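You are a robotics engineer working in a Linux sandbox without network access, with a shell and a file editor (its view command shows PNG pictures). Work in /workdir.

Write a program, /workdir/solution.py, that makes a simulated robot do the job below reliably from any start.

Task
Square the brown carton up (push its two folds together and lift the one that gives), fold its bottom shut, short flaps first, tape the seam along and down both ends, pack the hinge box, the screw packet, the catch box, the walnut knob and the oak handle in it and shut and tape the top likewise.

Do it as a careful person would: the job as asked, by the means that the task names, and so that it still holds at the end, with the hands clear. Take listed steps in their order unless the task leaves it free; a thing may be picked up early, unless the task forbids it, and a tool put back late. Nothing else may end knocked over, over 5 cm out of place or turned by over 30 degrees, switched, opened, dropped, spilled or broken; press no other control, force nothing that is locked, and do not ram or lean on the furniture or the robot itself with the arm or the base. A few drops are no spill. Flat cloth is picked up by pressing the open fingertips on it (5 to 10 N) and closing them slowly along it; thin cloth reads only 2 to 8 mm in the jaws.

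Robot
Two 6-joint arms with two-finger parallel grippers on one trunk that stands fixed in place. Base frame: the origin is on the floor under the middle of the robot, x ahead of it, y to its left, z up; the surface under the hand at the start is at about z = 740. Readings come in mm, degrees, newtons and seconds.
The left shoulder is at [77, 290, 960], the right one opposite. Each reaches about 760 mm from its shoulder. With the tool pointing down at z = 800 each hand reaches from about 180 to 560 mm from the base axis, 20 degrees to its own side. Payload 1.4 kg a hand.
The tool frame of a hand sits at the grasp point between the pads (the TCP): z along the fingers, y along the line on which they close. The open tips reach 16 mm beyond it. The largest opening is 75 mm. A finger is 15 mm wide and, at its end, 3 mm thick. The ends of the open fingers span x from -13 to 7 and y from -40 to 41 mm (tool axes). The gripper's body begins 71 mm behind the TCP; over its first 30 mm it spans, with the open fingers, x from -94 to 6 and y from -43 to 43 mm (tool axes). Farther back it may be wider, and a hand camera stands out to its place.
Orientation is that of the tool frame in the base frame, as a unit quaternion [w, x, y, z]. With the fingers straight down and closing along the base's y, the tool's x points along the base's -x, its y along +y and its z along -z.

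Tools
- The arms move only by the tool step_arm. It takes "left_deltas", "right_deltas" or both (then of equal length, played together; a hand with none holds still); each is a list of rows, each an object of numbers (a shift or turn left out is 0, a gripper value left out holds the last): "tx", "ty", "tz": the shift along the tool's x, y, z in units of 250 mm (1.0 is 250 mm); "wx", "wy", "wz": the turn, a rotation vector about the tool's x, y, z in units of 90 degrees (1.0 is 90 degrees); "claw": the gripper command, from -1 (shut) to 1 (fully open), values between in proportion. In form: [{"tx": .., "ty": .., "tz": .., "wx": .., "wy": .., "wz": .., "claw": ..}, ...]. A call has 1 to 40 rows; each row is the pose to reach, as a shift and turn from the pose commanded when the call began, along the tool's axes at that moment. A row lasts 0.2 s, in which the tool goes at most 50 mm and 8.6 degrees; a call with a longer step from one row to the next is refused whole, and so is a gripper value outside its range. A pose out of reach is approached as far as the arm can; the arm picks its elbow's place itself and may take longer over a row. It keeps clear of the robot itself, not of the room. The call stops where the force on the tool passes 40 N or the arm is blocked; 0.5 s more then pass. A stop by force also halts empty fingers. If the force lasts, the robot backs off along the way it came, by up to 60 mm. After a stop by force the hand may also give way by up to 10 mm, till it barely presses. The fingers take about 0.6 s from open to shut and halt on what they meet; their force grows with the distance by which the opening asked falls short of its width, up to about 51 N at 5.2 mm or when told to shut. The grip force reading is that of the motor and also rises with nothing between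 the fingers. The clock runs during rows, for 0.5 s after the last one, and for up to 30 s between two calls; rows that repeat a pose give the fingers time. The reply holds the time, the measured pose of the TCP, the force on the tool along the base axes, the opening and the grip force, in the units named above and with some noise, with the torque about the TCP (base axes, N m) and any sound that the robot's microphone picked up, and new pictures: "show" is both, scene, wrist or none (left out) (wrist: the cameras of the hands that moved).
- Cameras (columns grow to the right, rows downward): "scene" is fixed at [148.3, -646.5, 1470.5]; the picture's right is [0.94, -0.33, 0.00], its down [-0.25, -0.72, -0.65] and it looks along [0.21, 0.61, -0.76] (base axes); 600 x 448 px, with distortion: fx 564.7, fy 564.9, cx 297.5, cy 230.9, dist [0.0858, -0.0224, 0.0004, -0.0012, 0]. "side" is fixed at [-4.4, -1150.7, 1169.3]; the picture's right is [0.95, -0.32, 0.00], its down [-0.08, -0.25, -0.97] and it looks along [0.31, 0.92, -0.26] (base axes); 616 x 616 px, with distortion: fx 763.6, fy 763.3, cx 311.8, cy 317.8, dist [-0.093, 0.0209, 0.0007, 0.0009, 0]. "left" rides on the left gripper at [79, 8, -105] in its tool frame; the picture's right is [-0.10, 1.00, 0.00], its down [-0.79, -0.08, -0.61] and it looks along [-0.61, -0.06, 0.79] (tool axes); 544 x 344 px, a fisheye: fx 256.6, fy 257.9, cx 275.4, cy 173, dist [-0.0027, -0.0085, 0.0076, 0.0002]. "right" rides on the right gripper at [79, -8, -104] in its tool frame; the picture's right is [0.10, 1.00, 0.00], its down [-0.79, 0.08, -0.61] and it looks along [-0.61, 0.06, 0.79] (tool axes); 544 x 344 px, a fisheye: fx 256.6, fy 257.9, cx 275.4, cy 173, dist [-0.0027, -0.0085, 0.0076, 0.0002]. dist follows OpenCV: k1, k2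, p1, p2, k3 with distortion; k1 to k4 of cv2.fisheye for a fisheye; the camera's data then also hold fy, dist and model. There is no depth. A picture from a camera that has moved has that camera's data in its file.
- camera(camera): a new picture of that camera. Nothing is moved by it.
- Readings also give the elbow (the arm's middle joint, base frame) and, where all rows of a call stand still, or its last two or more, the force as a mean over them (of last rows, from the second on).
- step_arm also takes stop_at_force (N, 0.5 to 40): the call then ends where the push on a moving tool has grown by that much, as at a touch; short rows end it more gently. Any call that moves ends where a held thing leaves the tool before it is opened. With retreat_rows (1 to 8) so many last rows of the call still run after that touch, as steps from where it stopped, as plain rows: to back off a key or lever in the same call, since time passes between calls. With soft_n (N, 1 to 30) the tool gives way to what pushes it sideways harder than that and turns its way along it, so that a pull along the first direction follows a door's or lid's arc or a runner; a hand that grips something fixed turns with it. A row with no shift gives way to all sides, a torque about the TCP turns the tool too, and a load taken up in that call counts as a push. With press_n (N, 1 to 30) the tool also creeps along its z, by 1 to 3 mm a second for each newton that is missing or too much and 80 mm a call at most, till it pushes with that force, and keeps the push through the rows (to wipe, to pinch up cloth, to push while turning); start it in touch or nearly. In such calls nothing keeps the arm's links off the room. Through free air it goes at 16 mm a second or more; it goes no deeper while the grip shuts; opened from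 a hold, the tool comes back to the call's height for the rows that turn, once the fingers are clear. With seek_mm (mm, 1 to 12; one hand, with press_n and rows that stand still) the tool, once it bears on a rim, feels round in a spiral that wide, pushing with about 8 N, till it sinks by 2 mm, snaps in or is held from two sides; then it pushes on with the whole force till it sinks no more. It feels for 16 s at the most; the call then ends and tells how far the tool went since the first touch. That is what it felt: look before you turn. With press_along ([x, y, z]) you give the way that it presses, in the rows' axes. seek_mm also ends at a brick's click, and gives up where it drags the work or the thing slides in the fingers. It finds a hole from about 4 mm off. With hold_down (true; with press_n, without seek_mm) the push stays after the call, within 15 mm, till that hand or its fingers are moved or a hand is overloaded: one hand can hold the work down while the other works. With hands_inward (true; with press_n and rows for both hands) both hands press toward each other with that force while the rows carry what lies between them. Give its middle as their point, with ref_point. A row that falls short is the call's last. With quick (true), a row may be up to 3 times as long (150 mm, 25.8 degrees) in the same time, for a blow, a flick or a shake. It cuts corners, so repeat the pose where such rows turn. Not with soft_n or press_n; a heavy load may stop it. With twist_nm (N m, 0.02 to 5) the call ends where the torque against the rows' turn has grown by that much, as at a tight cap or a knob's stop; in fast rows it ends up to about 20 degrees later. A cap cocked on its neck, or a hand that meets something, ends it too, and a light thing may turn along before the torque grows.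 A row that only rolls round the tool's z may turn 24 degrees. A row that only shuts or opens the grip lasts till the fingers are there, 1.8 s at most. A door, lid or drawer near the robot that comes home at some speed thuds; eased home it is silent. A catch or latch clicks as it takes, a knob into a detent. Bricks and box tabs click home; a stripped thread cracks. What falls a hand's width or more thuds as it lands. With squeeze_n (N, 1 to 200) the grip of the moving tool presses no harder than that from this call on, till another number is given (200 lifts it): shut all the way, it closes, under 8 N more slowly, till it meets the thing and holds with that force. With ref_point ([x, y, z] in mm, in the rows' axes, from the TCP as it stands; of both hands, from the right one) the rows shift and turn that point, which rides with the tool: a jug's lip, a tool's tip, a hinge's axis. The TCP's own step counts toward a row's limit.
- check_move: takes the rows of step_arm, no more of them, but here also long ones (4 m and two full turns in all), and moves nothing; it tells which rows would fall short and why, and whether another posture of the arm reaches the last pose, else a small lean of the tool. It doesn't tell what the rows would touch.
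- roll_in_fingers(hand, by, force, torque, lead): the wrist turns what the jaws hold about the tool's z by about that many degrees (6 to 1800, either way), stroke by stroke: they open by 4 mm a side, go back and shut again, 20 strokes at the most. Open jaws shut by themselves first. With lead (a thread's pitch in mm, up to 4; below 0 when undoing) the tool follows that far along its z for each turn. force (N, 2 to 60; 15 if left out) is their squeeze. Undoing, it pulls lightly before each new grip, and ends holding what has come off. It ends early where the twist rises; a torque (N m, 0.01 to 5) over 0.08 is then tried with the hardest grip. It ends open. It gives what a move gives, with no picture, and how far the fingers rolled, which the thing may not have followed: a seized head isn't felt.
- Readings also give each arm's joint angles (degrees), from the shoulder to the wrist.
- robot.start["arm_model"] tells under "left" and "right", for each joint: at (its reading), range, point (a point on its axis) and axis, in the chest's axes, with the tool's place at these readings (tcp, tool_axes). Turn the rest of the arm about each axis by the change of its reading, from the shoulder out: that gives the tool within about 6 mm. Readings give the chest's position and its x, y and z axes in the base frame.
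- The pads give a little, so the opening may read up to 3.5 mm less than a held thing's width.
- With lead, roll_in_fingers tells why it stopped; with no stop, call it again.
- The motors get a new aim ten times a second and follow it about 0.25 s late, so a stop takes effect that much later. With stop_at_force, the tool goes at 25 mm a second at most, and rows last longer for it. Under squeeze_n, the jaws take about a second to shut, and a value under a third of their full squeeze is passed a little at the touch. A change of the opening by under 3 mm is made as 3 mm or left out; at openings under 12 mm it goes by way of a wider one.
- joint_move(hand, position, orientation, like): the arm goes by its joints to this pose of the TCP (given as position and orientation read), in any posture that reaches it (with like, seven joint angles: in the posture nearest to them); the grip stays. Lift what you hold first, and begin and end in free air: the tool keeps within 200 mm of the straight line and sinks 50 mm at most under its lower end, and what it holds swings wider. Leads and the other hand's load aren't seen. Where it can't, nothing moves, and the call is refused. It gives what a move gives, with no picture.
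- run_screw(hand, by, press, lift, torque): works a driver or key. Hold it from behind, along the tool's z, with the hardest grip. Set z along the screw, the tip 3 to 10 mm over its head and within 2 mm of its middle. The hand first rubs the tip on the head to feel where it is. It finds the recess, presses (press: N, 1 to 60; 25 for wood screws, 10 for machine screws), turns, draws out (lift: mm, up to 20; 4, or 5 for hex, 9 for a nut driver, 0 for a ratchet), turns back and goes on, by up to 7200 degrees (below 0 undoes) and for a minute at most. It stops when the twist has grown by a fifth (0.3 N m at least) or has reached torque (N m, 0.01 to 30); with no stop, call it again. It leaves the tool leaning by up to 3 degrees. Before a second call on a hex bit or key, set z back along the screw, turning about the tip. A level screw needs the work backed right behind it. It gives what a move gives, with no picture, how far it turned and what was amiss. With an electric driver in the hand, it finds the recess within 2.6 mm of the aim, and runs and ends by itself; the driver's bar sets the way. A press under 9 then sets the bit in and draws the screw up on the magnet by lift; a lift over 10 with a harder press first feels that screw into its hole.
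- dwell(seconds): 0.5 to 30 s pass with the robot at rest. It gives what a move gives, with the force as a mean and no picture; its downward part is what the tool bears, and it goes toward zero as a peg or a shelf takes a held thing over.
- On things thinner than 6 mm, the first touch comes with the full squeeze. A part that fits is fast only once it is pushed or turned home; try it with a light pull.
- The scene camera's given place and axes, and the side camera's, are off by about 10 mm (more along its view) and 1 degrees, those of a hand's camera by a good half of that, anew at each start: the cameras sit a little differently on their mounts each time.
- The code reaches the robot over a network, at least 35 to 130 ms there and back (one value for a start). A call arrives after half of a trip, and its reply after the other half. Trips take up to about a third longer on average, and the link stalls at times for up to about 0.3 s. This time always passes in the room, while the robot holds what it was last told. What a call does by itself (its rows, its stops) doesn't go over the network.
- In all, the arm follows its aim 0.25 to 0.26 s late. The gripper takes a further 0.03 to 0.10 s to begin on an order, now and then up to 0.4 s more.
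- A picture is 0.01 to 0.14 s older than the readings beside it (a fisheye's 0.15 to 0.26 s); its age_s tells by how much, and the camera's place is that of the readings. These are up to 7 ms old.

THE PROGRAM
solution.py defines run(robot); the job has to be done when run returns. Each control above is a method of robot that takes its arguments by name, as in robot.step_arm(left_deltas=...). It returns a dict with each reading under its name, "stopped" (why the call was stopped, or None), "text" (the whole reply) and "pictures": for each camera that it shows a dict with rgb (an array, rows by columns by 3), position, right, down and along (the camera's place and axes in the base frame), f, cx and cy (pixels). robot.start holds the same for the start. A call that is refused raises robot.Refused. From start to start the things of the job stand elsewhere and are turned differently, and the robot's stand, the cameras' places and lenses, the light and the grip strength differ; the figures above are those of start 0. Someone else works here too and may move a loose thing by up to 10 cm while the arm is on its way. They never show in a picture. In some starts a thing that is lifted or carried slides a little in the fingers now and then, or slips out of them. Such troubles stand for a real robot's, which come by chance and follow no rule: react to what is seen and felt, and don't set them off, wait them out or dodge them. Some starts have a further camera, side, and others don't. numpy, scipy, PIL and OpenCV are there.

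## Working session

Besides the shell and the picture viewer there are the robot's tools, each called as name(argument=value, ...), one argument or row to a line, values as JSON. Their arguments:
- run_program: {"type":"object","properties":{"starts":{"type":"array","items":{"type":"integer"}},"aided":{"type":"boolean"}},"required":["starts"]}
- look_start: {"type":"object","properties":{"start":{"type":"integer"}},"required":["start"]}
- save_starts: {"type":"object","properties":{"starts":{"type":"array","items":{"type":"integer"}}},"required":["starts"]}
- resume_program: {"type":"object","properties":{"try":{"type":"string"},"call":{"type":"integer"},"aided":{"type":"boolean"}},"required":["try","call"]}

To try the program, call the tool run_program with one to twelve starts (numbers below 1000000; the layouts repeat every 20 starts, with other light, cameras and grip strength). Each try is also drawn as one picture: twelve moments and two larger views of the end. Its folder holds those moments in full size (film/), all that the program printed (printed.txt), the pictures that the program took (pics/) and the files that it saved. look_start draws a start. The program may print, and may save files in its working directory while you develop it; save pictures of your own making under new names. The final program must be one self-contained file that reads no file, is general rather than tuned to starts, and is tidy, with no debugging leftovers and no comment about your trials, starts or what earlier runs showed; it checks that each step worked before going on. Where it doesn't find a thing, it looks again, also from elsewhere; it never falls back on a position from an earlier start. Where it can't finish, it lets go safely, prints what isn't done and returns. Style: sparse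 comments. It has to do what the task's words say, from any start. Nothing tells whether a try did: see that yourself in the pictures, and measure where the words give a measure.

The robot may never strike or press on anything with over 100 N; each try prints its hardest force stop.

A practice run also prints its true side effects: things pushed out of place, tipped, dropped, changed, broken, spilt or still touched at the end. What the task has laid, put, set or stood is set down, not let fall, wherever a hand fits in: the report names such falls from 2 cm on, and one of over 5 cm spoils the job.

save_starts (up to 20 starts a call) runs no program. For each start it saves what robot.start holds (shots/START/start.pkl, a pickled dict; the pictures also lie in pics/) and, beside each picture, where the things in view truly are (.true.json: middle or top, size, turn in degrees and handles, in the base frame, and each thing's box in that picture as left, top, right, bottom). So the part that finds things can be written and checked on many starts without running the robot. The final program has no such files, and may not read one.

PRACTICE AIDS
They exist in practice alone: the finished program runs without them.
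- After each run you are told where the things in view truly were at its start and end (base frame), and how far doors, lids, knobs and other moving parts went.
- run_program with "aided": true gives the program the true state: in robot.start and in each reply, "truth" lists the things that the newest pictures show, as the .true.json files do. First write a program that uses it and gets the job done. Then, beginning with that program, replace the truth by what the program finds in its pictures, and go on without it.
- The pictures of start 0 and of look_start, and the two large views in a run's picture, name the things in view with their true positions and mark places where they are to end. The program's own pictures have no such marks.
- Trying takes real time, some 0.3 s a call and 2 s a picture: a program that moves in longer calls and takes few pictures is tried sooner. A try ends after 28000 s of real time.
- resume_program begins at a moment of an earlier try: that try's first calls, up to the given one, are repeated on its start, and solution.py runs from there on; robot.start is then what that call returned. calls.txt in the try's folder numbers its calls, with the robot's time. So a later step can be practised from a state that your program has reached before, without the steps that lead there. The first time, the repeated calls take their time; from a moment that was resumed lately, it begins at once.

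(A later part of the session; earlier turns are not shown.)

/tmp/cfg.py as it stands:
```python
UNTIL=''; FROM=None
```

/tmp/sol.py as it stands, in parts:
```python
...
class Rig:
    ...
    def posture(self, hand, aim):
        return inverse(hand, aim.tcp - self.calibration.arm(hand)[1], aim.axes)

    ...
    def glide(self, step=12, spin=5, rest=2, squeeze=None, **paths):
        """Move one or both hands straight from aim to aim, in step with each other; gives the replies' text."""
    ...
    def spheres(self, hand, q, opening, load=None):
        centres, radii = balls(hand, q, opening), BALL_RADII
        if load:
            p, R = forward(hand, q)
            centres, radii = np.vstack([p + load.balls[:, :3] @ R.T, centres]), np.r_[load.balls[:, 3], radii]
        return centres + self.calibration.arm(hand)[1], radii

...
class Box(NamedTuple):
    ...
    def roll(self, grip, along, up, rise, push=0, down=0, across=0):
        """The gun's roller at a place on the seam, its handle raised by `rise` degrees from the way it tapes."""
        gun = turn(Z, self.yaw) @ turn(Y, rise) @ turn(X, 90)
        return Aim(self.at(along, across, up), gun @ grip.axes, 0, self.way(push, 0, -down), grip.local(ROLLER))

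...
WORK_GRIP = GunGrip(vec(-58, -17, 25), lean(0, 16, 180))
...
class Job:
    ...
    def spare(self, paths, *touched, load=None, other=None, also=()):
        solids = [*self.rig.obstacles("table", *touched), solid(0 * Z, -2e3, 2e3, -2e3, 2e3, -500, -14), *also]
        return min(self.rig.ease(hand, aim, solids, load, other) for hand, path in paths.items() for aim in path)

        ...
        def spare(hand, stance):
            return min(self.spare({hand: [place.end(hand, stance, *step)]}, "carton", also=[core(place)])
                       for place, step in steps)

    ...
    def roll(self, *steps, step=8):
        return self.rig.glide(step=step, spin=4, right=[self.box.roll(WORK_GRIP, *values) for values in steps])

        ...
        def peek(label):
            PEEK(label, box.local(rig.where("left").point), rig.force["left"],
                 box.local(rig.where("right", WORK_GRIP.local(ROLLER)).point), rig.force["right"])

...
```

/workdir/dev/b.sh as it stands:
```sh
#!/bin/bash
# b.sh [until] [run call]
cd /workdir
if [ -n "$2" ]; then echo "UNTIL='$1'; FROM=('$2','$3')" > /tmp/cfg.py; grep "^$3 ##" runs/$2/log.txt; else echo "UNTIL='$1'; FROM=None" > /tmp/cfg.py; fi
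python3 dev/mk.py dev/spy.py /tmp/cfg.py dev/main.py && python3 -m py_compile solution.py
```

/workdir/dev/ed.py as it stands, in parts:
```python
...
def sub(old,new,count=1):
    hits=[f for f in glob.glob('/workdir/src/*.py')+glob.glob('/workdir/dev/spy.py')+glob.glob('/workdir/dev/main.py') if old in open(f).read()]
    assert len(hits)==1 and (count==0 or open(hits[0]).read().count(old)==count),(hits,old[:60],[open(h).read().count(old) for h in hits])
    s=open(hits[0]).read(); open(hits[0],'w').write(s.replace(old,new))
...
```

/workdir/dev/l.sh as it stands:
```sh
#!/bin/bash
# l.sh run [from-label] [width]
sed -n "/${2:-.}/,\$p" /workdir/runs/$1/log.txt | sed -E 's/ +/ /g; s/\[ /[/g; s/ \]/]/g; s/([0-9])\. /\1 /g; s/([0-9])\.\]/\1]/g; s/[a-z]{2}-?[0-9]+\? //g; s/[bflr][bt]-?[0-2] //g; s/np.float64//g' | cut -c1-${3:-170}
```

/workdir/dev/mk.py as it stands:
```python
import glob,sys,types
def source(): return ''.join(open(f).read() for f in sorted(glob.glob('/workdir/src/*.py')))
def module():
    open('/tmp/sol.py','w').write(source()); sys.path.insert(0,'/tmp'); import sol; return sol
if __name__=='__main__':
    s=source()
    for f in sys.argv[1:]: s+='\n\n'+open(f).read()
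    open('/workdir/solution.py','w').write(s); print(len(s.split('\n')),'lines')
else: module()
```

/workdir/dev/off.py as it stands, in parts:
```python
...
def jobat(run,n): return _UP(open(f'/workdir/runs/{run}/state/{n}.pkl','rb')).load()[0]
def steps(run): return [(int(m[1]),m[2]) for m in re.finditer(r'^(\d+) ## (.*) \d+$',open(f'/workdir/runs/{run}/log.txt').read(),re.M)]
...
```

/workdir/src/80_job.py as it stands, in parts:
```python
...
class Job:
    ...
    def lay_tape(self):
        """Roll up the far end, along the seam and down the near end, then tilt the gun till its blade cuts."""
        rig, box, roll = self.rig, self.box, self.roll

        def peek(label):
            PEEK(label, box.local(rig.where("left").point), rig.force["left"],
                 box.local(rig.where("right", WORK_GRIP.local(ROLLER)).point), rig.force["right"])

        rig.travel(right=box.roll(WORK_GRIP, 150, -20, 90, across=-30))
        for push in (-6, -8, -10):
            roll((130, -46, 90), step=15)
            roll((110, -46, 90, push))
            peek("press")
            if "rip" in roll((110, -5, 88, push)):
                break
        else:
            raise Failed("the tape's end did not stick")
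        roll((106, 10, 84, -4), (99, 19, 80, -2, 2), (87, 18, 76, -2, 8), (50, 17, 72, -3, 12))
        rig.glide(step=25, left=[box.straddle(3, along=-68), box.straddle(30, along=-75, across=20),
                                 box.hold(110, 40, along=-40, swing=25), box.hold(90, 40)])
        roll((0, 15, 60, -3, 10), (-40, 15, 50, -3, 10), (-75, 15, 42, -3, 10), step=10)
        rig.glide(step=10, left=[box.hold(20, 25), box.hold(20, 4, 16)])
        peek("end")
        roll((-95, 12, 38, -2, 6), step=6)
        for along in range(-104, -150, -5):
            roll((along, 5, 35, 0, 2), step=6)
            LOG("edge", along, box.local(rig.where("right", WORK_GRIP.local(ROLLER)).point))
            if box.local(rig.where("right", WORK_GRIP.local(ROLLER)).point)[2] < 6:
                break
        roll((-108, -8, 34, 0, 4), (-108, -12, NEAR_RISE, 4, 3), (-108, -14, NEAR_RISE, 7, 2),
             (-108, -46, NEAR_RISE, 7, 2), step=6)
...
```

```bash
cd /workdir && cat src/50_rig.py; ls runs/075_start25 runs/075_start25/film; sed -n 186,196p runs/075_start25/calls.txt | cut -c1-300
```

```text
# ---------------------------------------------------------------- moving the arms

class Aim(NamedTuple):
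    """Where a point of the tool (the fingertips, or `at` in tool axes) truly is to be, and how hard it pushes."""

    point: np.ndarray
    axes: np.ndarray
    opening: float
    push: np.ndarray = np.zeros(3)
    at: np.ndarray = TIP * Z

    @property
    def tcp(self):
        return self.point - self.axes @ self.at

    def moved(self, shift):
        return self._replace(point=self.point + shift, push=0 * Z)

    def backed(self, distance):
        return self.moved(-distance * self.axes[:, 2])


class Load(NamedTuple):
    """What a hand holds: its width in the jaws, its weight and centre, and spheres that cover it (tool axes)."""

    width: float
    weight: float = 0
    centre: np.ndarray = np.zeros(3)
    balls: np.ndarray = np.zeros((0, 4))


def turn_between(a, b):
    return np.degrees(Rotation.from_matrix(b @ a.T).as_rotvec())


class Rig:
    """The two arms, commanded in true coordinates and kept clear of known obstacles."""

    def __init__(self, robot):
        self.robot = robot
        self.calibration = Calibration()
        self.pose, self.joints, self.opening, self.force = {}, {}, {}, {}
        self.read(robot.start)
        self.command = dict(self.pose)
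        self.asked = dict(self.opening)
        self.last = dict.fromkeys(HANDS)
        self.load = dict.fromkeys(HANDS)
        self.adrift = set()
        self.random = np.random.default_rng(0)
        self.room = {"table": [solid(0 * Z, -2e3, 2e3, -2e3, 2e3, -500, 0)],
                     "body": [solid(0 * Z, -300, 169, -500, 500, -500, 126), solid(0 * Z, -70, -20, -25, 25, 0, 900)]}

    def read(self, reply):
        for hand in HANDS:
            if hand + "_position" in reply:
                w, *xyz = reply[hand + "_orientation"]
                self.pose[hand] = vec(*reply[hand + "_position"]), Rotation.from_quat([*xyz, w]).as_matrix()
                self.joints[hand] = inverse(hand, *self.pose[hand])
                self.opening[hand] = reply[hand + "_opening"]
                self.force[hand] = vec(*reply[hand + "_wrist_force"])

    def look(self, name, lens=None):
        lens = lens or self.robot.camera(camera=name)["pictures"][name]
        return View(name, lens, self.joints, dict(self.opening), self.calibration)

    def wait(self, seconds):
        self.read(self.robot.dwell(seconds=seconds))

    def posture(self, hand, aim):
        return inverse(hand, aim.tcp - self.calibration.arm(hand)[1], aim.axes)

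    def aim_at(self, hand, q, opening):
        p, R = forward(hand, q)
        return Aim(p + self.calibration.arm(hand)[1] + TIP * R[:, 2], R, opening)

    def where(self, hand, at=TIP * Z):
        """The hand's true pose, from the readings."""
        q = self.joints[hand]
        lag = q - inverse(hand, *self.command[hand])
        outer = np.sign(lag) * np.maximum(abs(lag) - 0.3, 0) / SERVO_GIVE
        aim = self.aim_at(hand, q + self.calibration.arm(hand)[0] + sag(hand, q, outer), self.asked[hand])
        return aim._replace(point=aim.tcp + aim.axes @ at, at=at)

    def servo_angles(self, hand, aim, load):
        """The joint angles to ask for so that the soft arm ends at the aim."""
        q = self.posture(hand, aim)
        outer = torques(hand, q, aim.point, -aim.push) if aim.push.any() else 0
        if load:
            outer = outer + torques(hand, q, aim.tcp + aim.axes @ load.centre, -load.weight * Z)
        return q - self.calibration.arm(hand)[0] - sag(hand, q, outer) - SERVO_GIVE * outer

    def order(self, hand, aim):
        q = self.servo_angles(hand, aim, self.load[hand])
        if joint_margin(q) < -4:
            raise Failed(f"a pose is out of the {hand} arm's reach")
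        return forward(hand, np.clip(q, LIMITS[0] + 4.2, LIMITS[1] - 4.2))

    def glide(self, step=12, spin=5, rest=2, squeeze=None, **paths):
        """Move one or both hands straight from aim to aim, in step with each other; gives the replies' text."""
        paths = {hand: [path] if isinstance(path, Aim) else path for hand, path in paths.items()}
        tracks = {hand: [] for hand in paths}
        now = {hand: self.last[hand] or self.where(hand) for hand in paths}
        for leg in zip(*paths.values()):
            rows = 1
            for hand, aim in zip(paths, leg):
                (p0, R0), (p1, R1) = (tracks[hand] or [self.command[hand]])[-1][:2], self.order(hand, aim)
                rows = max(rows, int(np.ceil(max(norm(p1 - p0) / step, norm(turn_between(R0, R1)) / spin))))
            for hand, aim in zip(paths, leg):
                old = now[hand]
                start, swing = old.tcp + old.axes @ aim.at, turn_between(old.axes, aim.axes)
                for t in np.arange(1, rows + 1) / rows:
                    between = aim._replace(point=start + t * (aim.point - start), axes=turn_by(t * swing) @ old.axes,
                                           push=old.push + t * (aim.push - old.push))
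                    tracks[hand].append((*self.order(hand, between), aim.opening))
                now[hand] = aim
        self.last.update(dict.fromkeys(paths))
        text = self.play({hand: track + track[-1:] * rest for hand, track in tracks.items()}, squeeze)
        self.last.update(now)
        return text

    def play(self, tracks, squeeze=None):
        """Run rows of poses and openings. A stop for a thing that left the fingers counts only if the load is gone."""
        text = ""
        while any(tracks.values()):
            tracks = self.bridged(tracks)
            heard, stop = self.send({hand: track[:40] for hand, track in tracks.items()}, squeeze)
            text, done = text + heard, 40
            if stop:
                if "left the tool" not in stop:
                    raise Failed(f"a move ended early: {stop}")
                self.send({hand: [(*self.pose[hand], self.asked[hand])] * 5 for hand in tracks if self.load[hand]})
                done = int(re.search(r"\d+", stop + " 40").group())
            tracks = {hand: track[done:] or track[-1:] * bool(stop) for hand, track in tracks.items()}
        return text

    def bridged(self, tracks):
        """The tracks, led into by short steps from the poses last commanded."""
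        gaps = {hand: (track[0][0] - self.command[hand][0], turn_between(self.command[hand][1], track[0][1]))
                for hand, track in tracks.items()}
        count = 1 + int(max(max(norm(shift) / 44, norm(swing) / 8) for shift, swing in gaps.values()))
        return {hand: [(self.command[hand][0] + t * shift, turn_by(t * swing) @ self.command[hand][1], tracks[hand][0][2])
                       for t in np.arange(1, count) / count] + tracks[hand] for hand, (shift, swing) in gaps.items()}

    def send(self, tracks, squeeze=None):
        if not tracks:
            return "", None
        arguments = {"squeeze_n": squeeze} if squeeze else {}
        for hand, track in tracks.items():
            p0, R0 = self.command[hand]
            rows = [np.r_[R0.T @ (p - p0) / 250, R0.T @ turn_between(R0, R) / 90, np.clip(width / 37.5 - 1, -1, 1)]
                    for p, R, width in track]
            arguments[hand + "_deltas"] = [dict(zip("tx ty tz wx wy wz claw".split(), row.tolist())) for row in rows]
        try:
            reply = self.robot.step_arm(**arguments)
        except self.robot.Refused as refusal:
            raise Failed(f"a move was refused: {refusal}") from None
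        self.read(reply)
        stop = reply["stopped"] or ("out of reach" if "short by" in reply["text"] else None)
        for hand, track in tracks.items():
            *self.command[hand], self.asked[hand] = track[-1]
        for hand in HANDS if reply["stopped"] else tracks if stop else ():
            self.command[hand], self.last[hand] = self.pose[hand], None
            self.adrift.add(hand)
        for hand, load in self.load.items():
            if load and self.opening[hand] < 0.4 * load.width:
                self.load[hand] = None
                raise Slipped(f"what the {hand} hand held slipped out")
        return reply["text"], stop

    def grip(self, hand, opening, squeeze=None):
        self.glide(rest=4, squeeze=squeeze, **{hand: (self.last[hand] or self.where(hand))._replace(opening=opening)})
        return self.opening[hand]

    def release(self, hand, opening):
        self.load[hand] = None
        self.grip(hand, opening)

    def settle(self, force=3, **aims):
        """Lower the hands till they bear on something; gives the aims at those heights."""
        for _ in range(8):
            self.glide(step=5, **{hand: aim._replace(push=-force * Z) for hand, aim in aims.items()})
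            drops = {hand: aim.point[2] - self.where(hand, aim.at).point[2] for hand, aim in aims.items()}
            aims = {hand: aim.moved(-drops[hand] * Z) for hand, aim in aims.items()}
            if max(drops.values()) < 1:
                return aims
        raise Failed("no surface was felt")

    def spheres(self, hand, q, opening, load=None):
        centres, radii = balls(hand, q, opening), BALL_RADII
        if load:
            p, R = forward(hand, q)
            centres, radii = np.vstack([p + load.balls[:, :3] @ R.T, centres]), np.r_[load.balls[:, 3], radii]
        return centres + self.calibration.arm(hand)[1], radii

    def obstacles(self, *without):
        return [part for name, parts in self.room.items() if name not in without for part in parts]

    def clearance(self, hand, q, opening, solids, load=None, other=None):
        centres, radii = self.spheres(hand, q, opening, load)
        own = norm(centres[:-10, None] - centres[-5:]) - radii[:-10, None] - radii[-5:]
        gaps = distances(centres[:-3], solids)
        if other is not None:
            gaps = np.minimum(gaps, (norm(centres[:-3, None] - other[0]) - other[1]).min(axis=1) - 6)
        return min((gaps - radii[:-3]).min(), own.min() + 6)

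    def ease(self, hand, aim, solids, load=None, other=None):
        """Room to spare at an aim, in mm, a degree short of a joint's limit counting as 2 mm."""
        q = self.posture(hand, aim)
        spare = 2 * (joint_margin(self.servo_angles(hand, aim, load)) - 4)
        return spare if spare < -30 else min(spare, self.clearance(hand, q, aim.opening, solids, load, other))

    def other_arm(self, hand):
        other = HANDS[hand == "left"]
        return self.spheres(other, self.posture(other, self.where(other)), self.opening[other], self.load[other])

    def route(self, hand, goal, opening):
        """Joint waypoints to a posture that keep clear of the room and the other arm."""
        start, solids, other = self.posture(hand, self.where(hand)), self.obstacles(), self.other_arm(hand)
        lever = vec(8, 8, 7, 4, 4, 3)

        def gap(q):
            return self.clearance(hand, q, opening, solids, self.load[hand], other)

        ends = [(start, gap(start) - 2), (goal, gap(goal) - 2)]

        def free(a, b):
            count = int(norm((b - a) * lever) / 14) + 2
            for t in self.random.permutation(np.arange(1, count + 1)) / count:
                q = a + t * (b - a)
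                if gap(q) < min(16, *[room + 0.1 * norm((q - end) * lever) for end, room in ends]):
                    return False
            return True

        def nearby(q, reach):
            change = reach * (self.random.normal(size=6) * vec(1, 0.7, 0.7, 1, 1, 1) - vec(0, 1, 0.3, 0.5, 0, 0))
            return np.clip(q + change, LIMITS[0] + 10, LIMITS[1] - 10)

        if free(start, goal):
            return [start, goal]
        onward, back = [[start]], [[goal]]
        for attempt in range(900):
            grown, facing = (onward, back) if attempt % 2 else (back, onward)
            branch = grown[self.random.integers(len(grown)) if attempt > 120 else 0]
            q = nearby(branch[-1], min(3 + attempt / 8, self.random.uniform(4, 25)))
            if free(branch[-1], q):
                grown.append(branch + [q])
                for twig in sorted(facing, key=lambda twig: norm((twig[-1] - q) * lever))[:6]:
                    if free(q, twig[-1]):
                        way = grown[-1] + twig[::-1]
                        return way if attempt % 2 else way[::-1]
        raise Failed(f"no clear way for the {hand} arm")

    def travel(self, **aims):
        """Take each hand through free air to its aim, one after the other."""
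        for hand, aim in aims.items():
            way = self.route(hand, self.posture(hand, aim), max(aim.opening, self.opening[hand]))
            postures = [a + t * (b - a) for a, b in zip(way, way[1:])
                        for t in np.linspace(0, 1, int(abs(b - a).max() / 9) + 2)[1:]]
            path = [self.aim_at(hand, q, aim.opening) for q in postures[:-1]] + [aim]
            self.glide(step=30 if self.load[hand] else 42, spin=7.5, rest=3, **{hand: path})
            if hand in self.adrift:
                self.anchor(hand)

    def anchor(self, hand):
        """After a move that ended early, make the commanded pose known again."""
        p, R = self.command[hand]
        x, y, z, w = Rotation.from_matrix(R).as_quat().tolist()
        try:
            self.read(self.robot.joint_move(hand=hand, position=p.tolist(), orientation=[w, x, y, z]))
            self.adrift.discard(hand)
        except self.robot.Refused:
            pass
runs/075_start25:
calls.txt
film
film.png
log.txt
pics
printed.txt
solution.py
state
views

runs/075_start25/film:
00_0s.png
01_98s.png
02_182s.png
03_306s.png
04_426s.png
05_522s.png
06_602s.png
07_644s.png
08_685s.png
09_728s.png
10_770s.png
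11_791s.png
186 401.8 s step_arm
187 404.4 s step_arm
188 404.5 s camera
189 406.6 s step_arm
190 411.8 s step_arm
191 416.0 s step_arm
192 421.8 s step_arm
193 426.1 s step_arm
194 426.2 s camera
195 428.0 s step_arm
196 429.5 s step_arm
```

```bash
cd /workdir && cat dev/spy.py dev/main.py; cat dev/pc.py
```

```text
import pickle,time,os,traceback,sys
np.set_printoptions(precision=1,suppress=True,linewidth=220)
SPY=None
def LOG(*a):
    s=' '.join(f'{x:.2f}' if isinstance(x,(float,np.floating)) else str(x) for x in a)
    if SPY: open('log.txt','a').write(f'{SPY.n} {s}\n')
    else: print(s)
def TRUE():
    if not SPY or not SPY.T: return ''
    s=SPY; c=s.T.get('brown carton',{})
    o=f"| C{c.get('centre')} y{c.get('yaw')} t{c.get('tilt')}{'' if 'brown carton' in s.fresh else '?'} ".replace('.0','')
    for k,t in sorted(s.T.items(),key=lambda kv:kv[0].split()[::-1]):
        if 'now' in t and 'back wall' not in k: o+=''.join(w[0] for w in k.split())[:2]+f"{t['now']:.0f}{'' if k in s.fresh else '?'} "
    return o
def PEEK(*a,cam='scene'):
    if SPY and SPY.aided: SPY.camera(cam); LOG(*a,TRUE())
    else: LOG(*a)
class Spy:
    def __init__(s,robot):
        s.r=robot; s.wrench=None; s.n=0; s.T={}; s.fresh=set(); s.Refused=robot.Refused; s.start=robot.start; s.aided='truth' in robot.start; s.see(robot.start)
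    def see(s,r):
        if r.get('truth') and r.get('pictures'):
            s.fresh={t['name'].replace('brown carton ','') for t in r['truth']}
            for t in r['truth']: s.T[t['name'].replace('brown carton ','')]=t
    def call(s,k,**kw):
        r=getattr(s.r,k)(**kw); s.n+=1; s.see(r)
        if k!='camera':
            s.wrench=[r.get(h+q) for h in HANDS for q in ('_wrist_force','_moment')]
            e=[l for l in r['text'].split('\n') if not l.startswith(('stops so far','clock','left_','right_','chest','left joints allow','right joints allow'))]
            if e: LOG('  >',' ; '.join(e)[:400])
        return r
    def camera(s,camera): return s.call('camera',camera=camera)
    def __getattr__(s,k): return lambda **kw: s.call(k,**kw)
def spy(robot):
    global SPY
    SPY=Spy(robot); os.makedirs('views',exist_ok=True); look=Rig.look
    def look2(rig,name,lens=None):
        v=look(rig,name,lens); v.n=SPY.n
        L={k:x for k,x in v.lens.items() if k!='rgb'}; L['jpg']=cv2.imencode('.jpg',v.lens['rgb'],[1,97,cv2.IMWRITE_JPEG_SAMPLING_FACTOR,cv2.IMWRITE_JPEG_SAMPLING_FACTOR_444])[1]
        pickle.dump((name,L,dict(rig.joints),dict(rig.opening),rig.calibration.values,rig.calibration.mount,SPY.T,SPY.fresh),open(f'views/{SPY.n:03d}_{name}.pkl','wb'))
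        return v
    Rig.look=look2
    return SPY
def WHERE(name):
    t=SPY.T.get(name) if SPY else None
    return f"| {t['centre']} {t['yaw']} t{t.get('tilt')}{'' if name in SPY.fresh else '?'}".replace('.0','') if t else ''
def BOX():
    K=('brown carton','back wall','left wall','right wall')
    if not SPY or any(k not in SPY.T for k in K): return ''
    P=[vec(*SPY.T[k]['centre']) for k in K]; F=[k in SPY.fresh for k in K]
    c=(P[2]+P[3])/2 if F[2] and F[3] else (P[0]+P[1])/2
    return f"| {c[:2]} {azimuth(P[3]-P[2]):.1f}{'' if all(F) else ''.join('01'[f] for f in F)}"
import io
class PK(pickle.Pickler):
    def persistent_id(s,o):
        if o is SPY: return 'SPY'
        if isinstance(o,type) and globals().get(o.__name__) is o and o.__module__==Aim.__module__: return o.__name__
class UP(pickle.Unpickler):
    def persistent_load(s,k): return globals()[k]
def MARK(job,label):
    os.makedirs('state',exist_ok=True); PK(open(f'state/{SPY.n}.pkl','wb')).dump((job,SPY.n,SPY.T)); LOG('##',label,round(time.time()-T0))
    if UNTIL and UNTIL in label: raise StopIteration
def FAIL(name,e):
    print('FAILED',SPY.n,name,str(e)[:60]); LOG('FAILED',name,e,[(f.name,f.lineno) for f in traceback.extract_tb(e.__traceback__)][1:]); PEEK('failed',SPY.wrench)
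def RESTORE(run,label):
    job,SPY.n,SPY.T=UP(open(f'/workdir/runs/{run}/state/{label}.pkl','rb')).load(); return job
T0=time.time()
def run(robot):
    r=spy(robot); job=RESTORE(*FROM) if FROM else Job(r)
    try: job.work(); PEEK('## done')
    except StopIteration: pass
    except Exception as e: FAIL('END',e)
"""pc.py run x0 y0 x1 y1 scale cols files... -> v/m.png (crops of pics/NNN_cam.png; -k = k-th last scene picture)"""
import sys,cv2,numpy as np,glob
run=sys.argv[1]; x0,y0,x1,y1=map(int,sys.argv[2:6]); s=float(sys.argv[6]); cols=int(sys.argv[7]); ims=[]
calls=open(f'/workdir/runs/{run}/calls.txt').read().split('\n')
cams=[int(l.split()[0]) for l in calls if l.endswith('camera')]
files=[f for f in sorted(glob.glob(f'/workdir/runs/{run}/pics/*.png'),key=lambda f:int(f.split('/')[-1].split('_')[0])) if not f.split('/')[-1].startswith('000')]
M=dict(zip(cams[::-1],files[::-1]))
for a in sys.argv[8:]:
    im=cv2.imread(M[int(a)])[y0:y1,x0:x1]; c=np.zeros((y1-y0,x1-x0,3),np.uint8); c[:im.shape[0],:im.shape[1]]=im
    c=cv2.resize(c,None,fx=s,fy=s,interpolation=cv2.INTER_CUBIC if s>1 else cv2.INTER_AREA); cv2.putText(c,a,(3,16),0,.5,(0,255,255),2); ims.append(c)
while len(ims)%cols: ims.append(ims[0]*0)
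cv2.imwrite('/workdir/v/m.png',np.vstack([np.hstack(ims[i:i+cols]) for i in range(0,len(ims),cols)]))
```

```bash
cd /workdir && python3 dev/pc.py 075_start25 60 60 520 420 1.4 2 188 194 && grep -h -E "^[0-9]+ (press|end|down|edge)|heard" runs/075_start{11,15,16,26,39}/log.txt | sed -E 's/ +/ /g; s/\[ /[/g; s/[a-z]{2}-?[0-9]+\?? //g' | cut -c1-150 | head -60
```

```text
115 down 2.90 [0. -2.2 2.4] | C[322, -209, 855] y-49 t90 
153 pressed [-2.7 19.3 5.8] [-2.2 -22.7 4.8] [0.3 -0.2 13.6] [0.9 0. 12.6] | C[334, -228, 854] y-50 t90 
182 > heard: rip
183 press [-60.3 -1. 4.4] [-0.6 -0.7 20. ] [109.9 0.3 -45.4] [5.2 -4.9 -4.2] | C[333, -230, 854] y-50 t90 
184 > heard: rip
185 > heard: rip, rip
187 > heard: rip, rip, rip, rip
189 end [45.1 18.5 3.6] [-0.1 -0.1 19.3] [-90. 11.6 13.3] [0.5 -0.6 5.8] | C[333, -230, 854] y-50 t90 
191 edge -104 [-114.1 4. -2.9]
192 > heard: rip, rip
193 down [45. 18. 3.9] [-0.7 -0.1 18.5] [-105.3 -1.8 -48.9] [-4.6 3.1 -3.7] | C[335, -244, 854] y-45 t90 
194 > heard: snap
244 down 3.10 [-2.6 1.6 12.5] | C[427, -105, 790] y-45 t86 
411 pressed [-4. 19.3 4.5] [0.4 -18.5 8. ] [-1.1 1.2 13.6] [0.3 -0.2 13. ] | C[430, -76, 790] y-44 t90 
431 > heard: rip
432 press [-64.1 -3.8 3.1] [0.1 0. 20.5] [108.6 1.4 -45. ] [3.1 -3.4 -4.9] | C[430, -76, 790] y-44 t90 
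433 > heard: rip
434 > heard: rip, rip
436 > heard: rip, rip, rip, rip
438 end [44.7 17.5 3.8] [-1.6 0.3 16.7] [-88.9 10.9 13.9] [0.4 -1.3 6.8] | C[430, -76, 790] y-44 t90 
440 edge -104 [-113.7 3.6 -4.5]
441 > heard: rip, rip, snap, rip
442 down [44.7 17.5 3.8] [-1.5 0.4 17.7] [-111.9 0.1 -52.6] [-5.1 4. -3.2] | C[430, -76, 790] y-44 t90 
443 > heard: snap
114 down 2.90 [-0.2 -1.6 2.6] | C[323, -193, 854] y-48 t90 
149 pressed [-1.8 21.5 5.8] [0.2 -24.3 4. ] [0.8 0.3 12.8] [-0.2 0. 9.5] | C[327, -198, 854] y-49 t90 
179 > heard: rip
180 press [-61.2 -2.2 5.3] [-1.2 1.4 18.3] [112.1 1.3 -45.8] [3.3 -4.3 -3.6] | C[326, -198, 854] y-49 t90 
181 > heard: rip
182 > heard: rip, rip
184 > heard: rip, rip, rip, rip
186 end [45.1 18.4 5.1] [-0.2 1.1 16.9] [-92. 11. 14.2] [0.9 -0.7 6.9] | C[326, -198, 854] y-49 t90 
188 edge -104 [-111.6 1.8 -2.2]
189 > heard: rip, rip
190 down [45. 17.9 5.2] [-0.4 0.5 17.5] [-104.8 -4.2 -48.4] [-3.9 3. -3.7] | C[328, -208, 854] y-45 t90 
191 > heard: snap
241 down 2.90 [-1.6 -0.4 3. ] | C[475, -41, 792] y-45 t90 
408 pressed [-4.4 20.9 3.9] [0.6 -23.9 6.9] [-1.5 -0.1 12.6] [-0.6 0.6 12.4] | C[469, -36, 790] y-46 t90 
428 > heard: rip
429 press [-64.3 -3.5 3.5] [0.1 0.2 18.4] [109.4 3. -44.9] [3.6 -4.2 -4.8] | C[469, -36, 790] y-46 t90 
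430 > heard: rip
431 > heard: rip, rip, rip
433 > heard: rip, rip, rip, rip
435 end [43.2 17.1 3.4] [-0.7 1.6 16.4] [-90.4 10.5 14. ] [-0.1 -1.9 4.8] | C[469, -36, 790] y-46 t90 
437 edge -104 [-110.7 2. -2. ]
438 > heard: rip, rip, snap, rip
439 down [43.1 17.1 3.4] [-0.7 0.1 16.4] [-107.1 -1.9 -50.9] [-4.8 4.7 -3.8] | C[469, -36, 790] y-46 t90 
440 > heard: snap
122 down 3.10 [0.6 -0.9 4.3] | C[314, -193, 855] y-48 t90 
157 pressed [-0.3 25.5 3.1] [-1.5 -26.3 -0.6] [-0.2 -1. 10.1] [-1.2 0.1 11.8] | C[312, -202, 854] y-49 t90 
187 > heard: rip
188 press [-63.5 1.4 4.2] [-1. -0.6 17.8] [104.1 1.5 -45.3] [1.4 -2.5 -5.4] | C[314, -195, 856] y-44 t90 
189 > heard: rip
190 > heard: rip ; stopped in row 5 (left hand): the force on the tool passed its limit at 40 N (the readings are from after the stop); the commanded 
196 > heard: snap
246 > heard: rip
247 press [-62.2 3.5 3.1] [0.1 0.5 18.6] [108.2 1.9 -44.7] [4.6 -3.9 -3.2] | C[335, -207, 857] y-45 t90 
248 > heard: rip
249 > heard: rip, rip, rip
251 > heard: rip, rip, rip, rip
```

View /workdir/v/m.png

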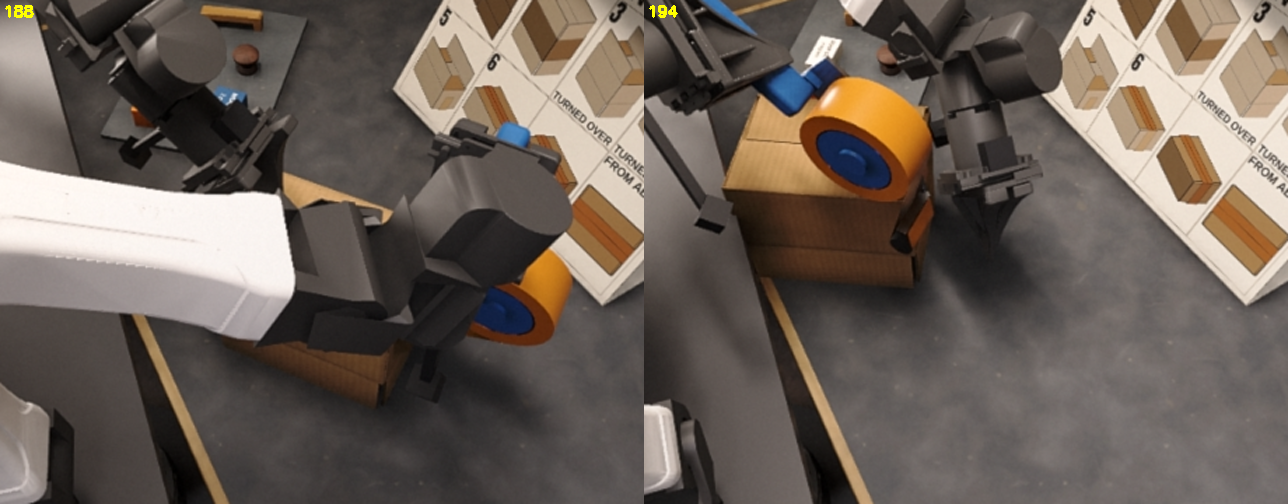

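```bash
cd /workdir && dev/l.sh 075_start16 "fold the long bottom" 260 | head -34; python3 dev/pc.py 075_start16 60 60 520 420 1.4 2 188 191
```

```text
149 ## fold the long bottom flaps 616
154 still there 0.86 0.78
157 pressed [-0.3 25.5 3.1] [-1.5 -26.3 -0.6] [-0.2 -1 10.1] [-1.2 0.1 11.8] | C[312, -202, 854] y-49 t90 bb91 fb91 lb100 rb100 ft3 lw87 rw87 
163 box [360.4 -152.6 -47.2 -3.6 53.7 90 50.7 90] 1.00 | [364 -160.5] -48.6 | C[312, -202, 854] y-48 t90 bb53 fb53 lb100 rb100 lw87 rw87 
163 room to work 8.89
163 ## turn the tape gun 694
163 shift [406.1 -576.8 17] 31.41 [0.3 0 -1] True
165 gun [407 -553.4 -4] 0.74 0.91 | [405, -557, 769] -3 t0
167 gun held 21.80 [-0.3 -0.3 0.3]
170 gun laid [0.4 -1.1 0.8]
172 room to work 8.89
172 ## tape the bottom 735
175 gun [406.8 -579.3 16.1] 0.67 0.86 | [405, -583, 769] 17 t0
177 gun held 21.80 [0.2 0.2 1.9]
182 still there 0.99 0.82
187 > heard: rip
188 press [-63.5 1.4 4.2] [-1 -0.6 17.8] [104.1 1.5 -45.3] [1.4 -2.5 -5.4] | C[314, -195, 856] y-44 t90 bb90 fb91 lb100 rb100 lw87 
189 > heard: rip
190 > heard: rip ; stopped in row 5 (left hand): the force on the tool passed its limit at 40 N (the readings are from after the stop); the commanded pose is now the measured one
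190 FAILED tape the bottom a move ended early: stopped in row 5 (left hand): the force on the tool passed its limit at 40 N (the readings are from after the stop); the commanded pose is now the measured one [('tape', 1746), ('lay_tape', 1717), ('roll', 1698), 
191 failed [[-0.4, 1.7, 2.6], [-0.04, -0.03, 0.02], [-1.4, 1.0, 0.0], [0.1, 0.26, -0.04]] | C[317, -197, 854] y-44 t90 bb90 fb91 lb100 rb100 lw87 
191 ## find the carton again 853
196 > heard: snap
199 gun laid [-0.8 1.1 -0.2]
212 identify (162, False, array([362., -143., -42., -3., 81., 90., 81., 90]), 0.93) | [365 -151] -43.7 | C[317, -197, 854] y-44 t90 bb90 fb91 lb100 rb100 lw87 rw87 
212 room to work -1.59
212 workplace Box(x=390, y=-160, yaw=-48, rim=162) 23.37
212 ## make room at the bottom 969
212 workplace Box(x=390, y=-160, yaw=-48, rim=162) 23.37
212 bear ((60, 0), 10) ((60, 0), 9)
217 still there 0.72 0.72
232 box [384.4 -159.5 -44.8 -3.2 81.1 90 80.8 90] 0.95 | [387.5 -167] -46.5 | C[337, -211, 854] y-46 t90 bb90 fb91 lb100 rb100 lw87 rw87 
232 room to work 13.81
232 ## tape the bottom 1058
```

View /workdir/v/m.png

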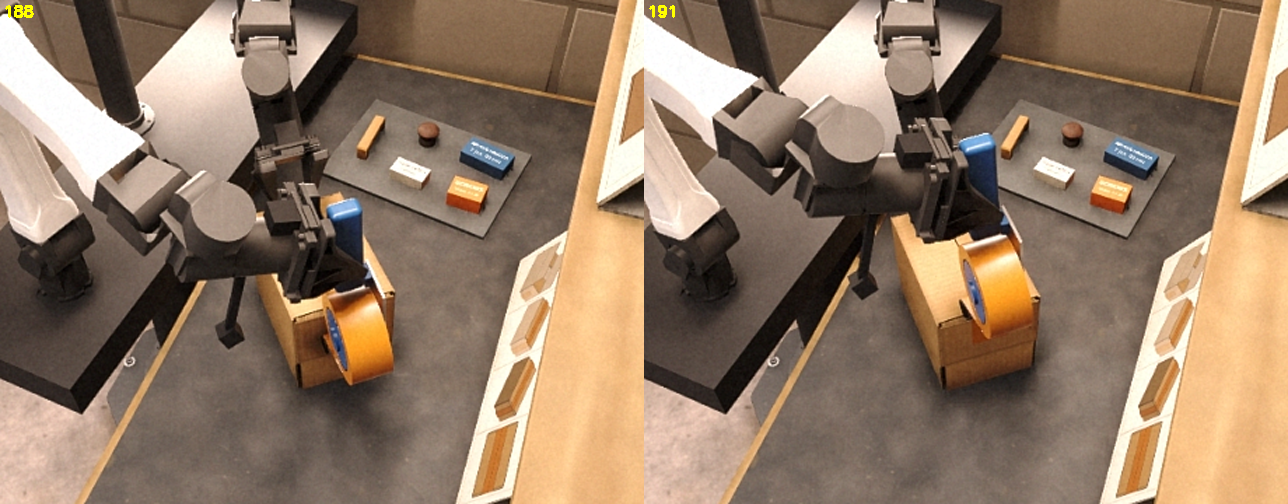

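```bash
cd /workdir && cat dev/off.py | head -60; cat > /tmp/h.py <<'E'
from off import *
for run,call in (('075_start25',172),('075_start16',172),('075_start11',167),('075_start15',414)):
    try: job=jobat(run,call)
    except Exception as e: print(run,e, steps(run)); continue
    rig,box,load=job.rig,job.box,WORK_GRIP.load
    print(run,box)
    for across,along,swing in ((20,45,43),(50,45,43),(50,0,43),(50,-30,43),(50,-60,43),(50,-60,30),(50,-60,60),(55,0,55),(55,45,55)):
        hold=box.hold(across,4,16,along,swing); out=[]
        for step in ((99,19,80),(50,17,72),(25,15,66),(0,15,60),(-40,15,50),(-75,15,42),(-108,-46,32),(-108,-46,62)):
            beside=rig.spheres("right",rig.posture("right",box.roll(WORK_GRIP,*step)),22,load)
            out.append(round(job.spare({"left":[hold]},"carton",other=beside)))
        print((across,along,swing),round(job.spare({"left":[hold]},"carton")),out)
E
dev/py /tmp/h.py
```

```text
import sys; sys.path.insert(0,'/workdir/dev')
import mk,pickle,json,time; from sol import *
np.set_printoptions(precision=1,suppress=True,linewidth=200)
def tool(r,h): w=r[h+'_orientation']; return vec(*r[h+'_position']),Rotation.from_quat([*w[1:],w[0]]).as_matrix()
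def mkview(name,c,r,cal): return View(name,c,{h:inverse(h,*tool(r,h)) for h in HANDS},{h:r[h+'_opening'] for h in HANDS},cal)
def start(i):
    s=pickle.load(open(f'/workdir/shots/{i}/start.pkl','rb'))
    T={t['name']:t for j in (i%20,i%20+20) for c in('scene','left','right','side') for t in json.load(open(f'/workdir/shots/{j}/pics/000_{c}.true.json'))['things']}
    return s,T
def draw(v,faces,col=(0,255,0),im=None):
    im=v.lens['rgb'][...,::-1].copy() if im is None else im
    for o in project(v.lens,v.pose,rim_points(faces,6)).reshape(len(faces),-1,2):
        o=o[o[:,0]>-1e3]
        if len(o)>1: cv2.polylines(im,[np.int32(o*8)],True,col,1,cv2.LINE_AA,3)
    return im
def mont(ims,cols,size=(408,258),labels=None):
    ims=[cv2.resize(np.uint8(np.nan_to_num(i,nan=.25)*255)[...,None].repeat(3,2) if i.ndim==2 else i,size,interpolation=cv2.INTER_AREA) for i in ims]
    for i,l in zip(ims,labels or []): cv2.putText(i,str(l),(3,16),0,.5,(0,255,255),2)
    while len(ims)%cols: ims.append(ims[0]*0)
    cv2.imwrite('/workdir/v/m.png',np.vstack([np.hstack(ims[i:i+cols]) for i in range(0,len(ims),cols)]))
def survey(run):
    V,values,mount,flat,T=pickle.load(open(f'/workdir/runs/{run}/survey.pkl','rb'))
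    cal=Calibration(); cal.values=values; cal.mount=mount
    return [View(*v,cal) for v in V],cal,flat,T
import glob,sol
def LOG(*a): print(*[f'{x:.2f}' if isinstance(x,(float,np.floating)) else x for x in a])
sol.LOG=sol.PEEK=LOG; sol.TRUE=sol.BOX=sol.WHERE=lambda *a:""
def view(run,n,cal=None):
    name,L,j,o,values,mount,T,fresh=pickle.load(open(glob.glob(f'/workdir/runs/{run}/views/{n:03d}_*.pkl')[0],'rb'))
    L['rgb']=cv2.imdecode(L['jpg'],1)
    if cal is None: cal=Calibration(); cal.values=values; cal.mount=mount
    v=View(name,L,j,o,cal); v.T=T; v.fresh=fresh; v.q=j; v.n=n; return v
def numbers(run): return sorted({int(f.split('/')[-1][:3]) for f in glob.glob(f'/workdir/runs/{run}/views/*.pkl')})
import io,re,os
class _UP(pickle.Unpickler):
    def persistent_load(s,k): return getattr(sol,k,None)
def jobat(run,n): return _UP(open(f'/workdir/runs/{run}/state/{n}.pkl','rb')).load()[0]
def steps(run): return [(int(m[1]),m[2]) for m in re.finditer(r'^(\d+) ## (.*) \d+$',open(f'/workdir/runs/{run}/log.txt').read(),re.M)]
def boxes(run): return [(int(m[1]),vec(*map(float,m[2].split())),m[3]) for m in re.finditer(r'^(\d+) box \[(.*?)\](.*)',open(f'/workdir/runs/{run}/log.txt').read(),re.M)]
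def ortho(v,x0=100,x1=750,y0=-900,y1=-200,s=2,im=None):
    g=np.stack(np.meshgrid(np.arange(x1,x0,-s),np.arange(y1,y0,-s),[740.],indexing='ij'),-1)[:,:,0]
    o=sample(v.lens['rgb'][...,::-1].copy() if im is None else im,project(v.lens,v.pose,g))
    if im is None: o[(x1%100)//s::100//s,::4]=(0,255,0); o[::4,(y1%100)//s::100//s]=(0,255,0)
    return o
075_start25 Box(x=np.float64(366.99709637561443), y=np.float64(-160.5315500979684), yaw=np.float64(-47.619769457926466), rim=162)
(20, 45, 43) 102 [32, -4, -12, -17, -1, 26, 70, 26]
(50, 45, 43) 98 [47, 19, 16, 12, 22, 52, 82, 50]
(50, 0, 43) 97 [84, 43, 26, 17, 11, 25, 60, 26]
(50, -30, 43) 97 [97, 66, 45, 25, 11, 13, 44, 19]
(50, -60, 43) 96 [96, 92, 68, 43, 16, 13, 33, 16]
(50, -60, 30) 102 [102, 92, 69, 41, 10, 1, 18, 4]
(50, -60, 60) 77 [77, 77, 67, 43, 22, 20, 44, 25]
(55, 0, 55) 82 [82, 46, 30, 23, 27, 40, 82, 41]
(55, 45, 55) 72 [50, 24, 24, 26, 38, 58, 71, 65]
075_start16 Box(x=np.float64(360.44630481923605), y=np.float64(-152.5635003633734), yaw=np.float64(-47.212556629141226), rim=162)
(20, 45, 43) 99 [32, -4, -12, -17, -1, 25, 69, 26]
(50, 45, 43) 95 [47, 19, 16, 12, 22, 51, 73, 50]
(50, 0, 43) 94 [84, 43, 26, 17, 11, 25, 60, 26]
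(50, -30, 43) 94 [94, 66, 45, 25, 11, 13, 44, 19]
(50, -60, 43) 93 [93, 92, 68, 43, 16, 13, 33, 16]
(50, -60, 30) 105 [105, 92, 69, 41, 10, 1, 18, 4]
(50, -60, 60) 75 [75, 75, 67, 43, 22, 20, 44, 25]
(55, 0, 55) 80 [80, 46, 30, 23, 27, 40, 80, 41]
(55, 45, 55) 62 [50, 24, 24, 26, 38, 50, 60, 62]
075_start11 [Errno 2] No such file or directory: '/workdir/runs/075_start11/state/167.pkl' [(0, 'look round'), (50, 'square the carton'), (103, 'turn the bottom up'), (122, 'fold the short bottom flaps'), (145, 'fold the long bottom flaps'), (159, 'turn the tape gun'), (168, 'tape the bottom'), (203, 'check the bottom tape'), (212, 'tip the carton over'), (232, 'turn the top up'), (251, 'make room at the top'), (272, 'pack the screw packet'), (295, 'pack the walnut knob'), (318, 'pack the oak handle'), (339, 'pack the catch box'), (360, 'pack the hinge box'), (383, 'fold the short top flaps'), (403, 'fold the long top flaps'), (417, 'tape the top'), (452, 'check the top tape'), (461, 'put the tape gun back')]
075_start15 Box(x=np.float64(420.227176478813), y=np.float64(-84.79036046134358), yaw=np.float64(-45.3523183656782), rim=99)
(20, 45, 43) 80 [32, -4, -12, -17, -1, 21, 67, 26]
(50, 45, 43) 78 [47, 19, 16, 12, 22, 42, 68, 47]
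(50, 0, 43) 77 [77, 43, 26, 17, 11, 25, 60, 26]
(50, -30, 43) 77 [77, 66, 45, 25, 11, 13, 44, 19]
(50, -60, 43) 77 [77, 77, 68, 43, 16, 13, 33, 16]
(50, -60, 30) 77 [77, 77, 69, 41, 10, 1, 18, 4]
(50, -60, 60) 77 [77, 77, 67, 43, 22, 20, 44, 25]
(55, 0, 55) 77 [77, 46, 30, 23, 27, 40, 74, 41]
(55, 45, 55) 77 [50, 24, 24, 26, 38, 28, 54, 56]
```

```bash
cd /workdir && cat dev/ed.py; cat > /tmp/e.py <<'E'
from ed import *
sub('''                                 box.hold(110, 40, along=-40, swing=25), box.hold(90, 40)])
        roll((0, 15, 60, -3, 10), (-40, 15, 50, -3, 10), (-75, 15, 42, -3, 10), step=10)
        rig.glide(step=10, left=[box.hold(20, 25), box.hold(20, 4, 16)])
''','''                                 box.hold(70, 35, along=-40, swing=35), box.hold(48, 25, **beside)])
        rig.glide(step=8, left=box.hold(48, 4, 14, **beside))
        peek("beside")
        roll((0, 15, 60, -3, 10), (-40, 15, 50, -3, 10), (-75, 15, 42, -3, 10), step=10)
        peek("passed")
        rig.glide(step=10, left=[box.hold(48, 25, **beside), box.hold(20, 25), box.hold(20, 4, 16)])
''')
sub('''        rig, box, roll = self.rig, self.box, self.roll
''','''        rig, box, roll, beside = self.rig, self.box, self.roll, {"along": 0, "swing": 55}
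''')
E
dev/py /tmp/e.py; dev/b.sh "tip the" 075_start25 172
```

```text
import glob
def sub(old,new,count=1):
    hits=[f for f in glob.glob('/workdir/src/*.py')+glob.glob('/workdir/dev/spy.py')+glob.glob('/workdir/dev/main.py') if old in open(f).read()]
    assert len(hits)==1 and (count==0 or open(hits[0]).read().count(old)==count),(hits,old[:60],[open(h).read().count(old) for h in hits])
    s=open(hits[0]).read(); open(hits[0],'w').write(s.replace(old,new))
def method(name,new,file=None):
    """replace a def (method or function) by name"""
    import re
    hits=[]
    for f in glob.glob('/workdir/src/'+(file or '')+'*.py'):
        s=open(f).read()
        for m in re.finditer(r'^( *)def '+name+r'\(',s,re.M): hits.append((f,s,m))
    assert len(hits)==1,(name,[h[0] for h in hits])
    f,s,m=hits[0]; lines=s[m.start():].split('\n'); n=len(m.group(1)); k=1
    while k<len(lines) and (not lines[k].strip() or len(lines[k])-len(lines[k].lstrip())>n): k+=1
    while not lines[k-1].strip(): k-=1
    new=new.strip('\n')
    rest='\n'.join(lines[k:])
    open(f,'w').write(s[:m.start()]+(new+'\n'+rest if new else rest.lstrip('\n')))
172 ## tape the bottom 718
2025 lines
```

resume_program(
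  try="075_start25",
  call=172,
  aided=true,
)

```text
start 25: the program ran to its end; ended at 889 s after 263 calls; force stops 0; side effects: none; picture: runs/076_start25/film.png
truly, at the start (base frame, mm): brown carton middle [418.0, -114.0, 742.0], turned -79.0 degrees; hinge box middle [352.0, 194.0, 761.0], turned -130.0 degrees; brown carton inside top [377.0, -123.0, 808.0], turned -79.0 degrees; screw packet middle [272.0, 243.0, 763.0], turned -119.0 degrees; catch box middle [332.0, 327.0, 759.0], turned -126.0 degrees; walnut knob middle [416.0, 284.0, 765.0], turned 146.0 degrees; oak handle middle [425.0, 381.0, 760.0], turned 152.0 degrees; brown carton left bottom flap middle [336.0, -100.0, 748.0], turned to 0.0 degrees (shut 90.0, open 0.0); brown carton front bottom flap middle [339.0, -130.0, 742.0], turned to 0.0 degrees (shut 90.0, open 0.0); brown carton left wall middle [412.0, -85.0, 748.0], turned to 2.0 degrees (shut 90.0, open 0.0); fittings board middle [365.0, 295.0, 744.0], turned 146.0 degrees; brown carton left top flap middle [488.0, -69.0, 748.0], turned to 0.0 degrees (shut 90.0, open 0.0); brown carton back bottom flap middle [364.0, -258.0, 750.0], turned to 0.0 degrees (shut 90.0, open 0.0); brown carton front top flap middle [498.0, -98.0, 742.0], turned to 0.0 degrees (shut 90.0, open 0.0); brown carton back wall middle [444.0, -242.0, 750.0], turned to 178.0 degrees (shut 90.0, open 0.0); brown carton right bottom flap middle [374.0, -287.0, 744.0], turned to -0.0 degrees (shut 90.0, open 0.0)
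truly, at the end (base frame, mm): brown carton middle [343.0, -205.0, 854.0], turned -40.0 degrees; hinge box middle [352.0, 194.0, 761.0], turned -130.0 degrees; brown carton inside top [387.0, -154.0, 896.0], turned -40.0 degrees; screw packet middle [272.0, 243.0, 763.0], turned -119.0 degrees; catch box middle [332.0, 327.0, 759.0], turned -126.0 degrees; walnut knob middle [416.0, 284.0, 765.0], turned 146.0 degrees; oak handle middle [425.0, 381.0, 760.0], turned 152.0 degrees; brown carton right bottom flap middle [439.0, -197.0, 892.0], turned to 100.1 degrees (shut 90.0, open 0.0); brown carton front bottom flap middle [365.0, -180.0, 902.0], turned to 90.6 degrees (shut 90.0, open 0.0); brown carton back bottom flap middle [413.0, -133.0, 902.0], turned to 90.7 degrees (shut 90.0, open 0.0); brown carton right wall middle [463.0, -219.0, 854.0], turned to 87.0 degrees (shut 90.0, open 0.0); brown carton left bottom flap middle [339.0, -116.0, 893.0], turned to 99.3 degrees (shut 90.0, open 0.0); brown carton back wall middle [435.0, -108.0, 854.0], turned to 93.0 degrees (shut 90.0, open 0.0); brown carton left wall middle [315.0, -94.0, 854.0], turned to 87.0 degrees (shut 90.0, open 0.0); brown carton right top flap middle [463.0, -219.0, 777.0], turned to 0.0 degrees (shut 90.0, open 0.0); brown carton front top flap middle [344.0, -205.0, 773.0], turned to 0.6 degrees (shut 90.0, open 0.0)
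truly, parts that move: brown carton left bottom flap turns from 90 (shut) to 0 (open) degrees: 0 at the start, 0 to 166.7 on the way, 99.3 at the end; brown carton front bottom flap turns from 90 (shut) to 0 (open) degrees: 0 at the start, 0 to 90.8 on the way, 90.6 at the end; brown carton left wall turns from 90 (shut) to 0 (open) degrees: 2 at the start, 2 to 135 on the way, 87 at the end; brown carton left top flap turns from 90 (shut) to 0 (open) degrees: 0 at the start, 0 to 4.2 on the way, 1.4 at the end; brown carton back bottom flap turns from 90 (shut) to 0 (open) degrees: 0 at the start, -15 to 90.9 on the way, 90.7 at the end; brown carton front top flap turns from 90 (shut) to 0 (open) degrees: 0 at the start, -0.5 to 0.9 on the way, 0.6 at the end; brown carton back wall turns from 90 (shut) to 0 (open) degrees: 178 at the start, 45 to 178 on the way, 93 at the end; brown carton right bottom flap turns from 90 (shut) to 0 (open) degrees: -0 at the start, -0 to 168 on the way, 100.1 at the end
FAILED 228 check the bottom tape the carton does not rest as it should
FAILED 240 find the carton again the carton was not found
FAILED 252 find the carton again the carton was not found
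FAILED 264 find the carton again the carton was not found
FAILED 276 find the carton again the carton was not found
FAILED 288 find the carton again the carton was not found
FAILED 314 check the bottom tape the carton does not rest as it should
```

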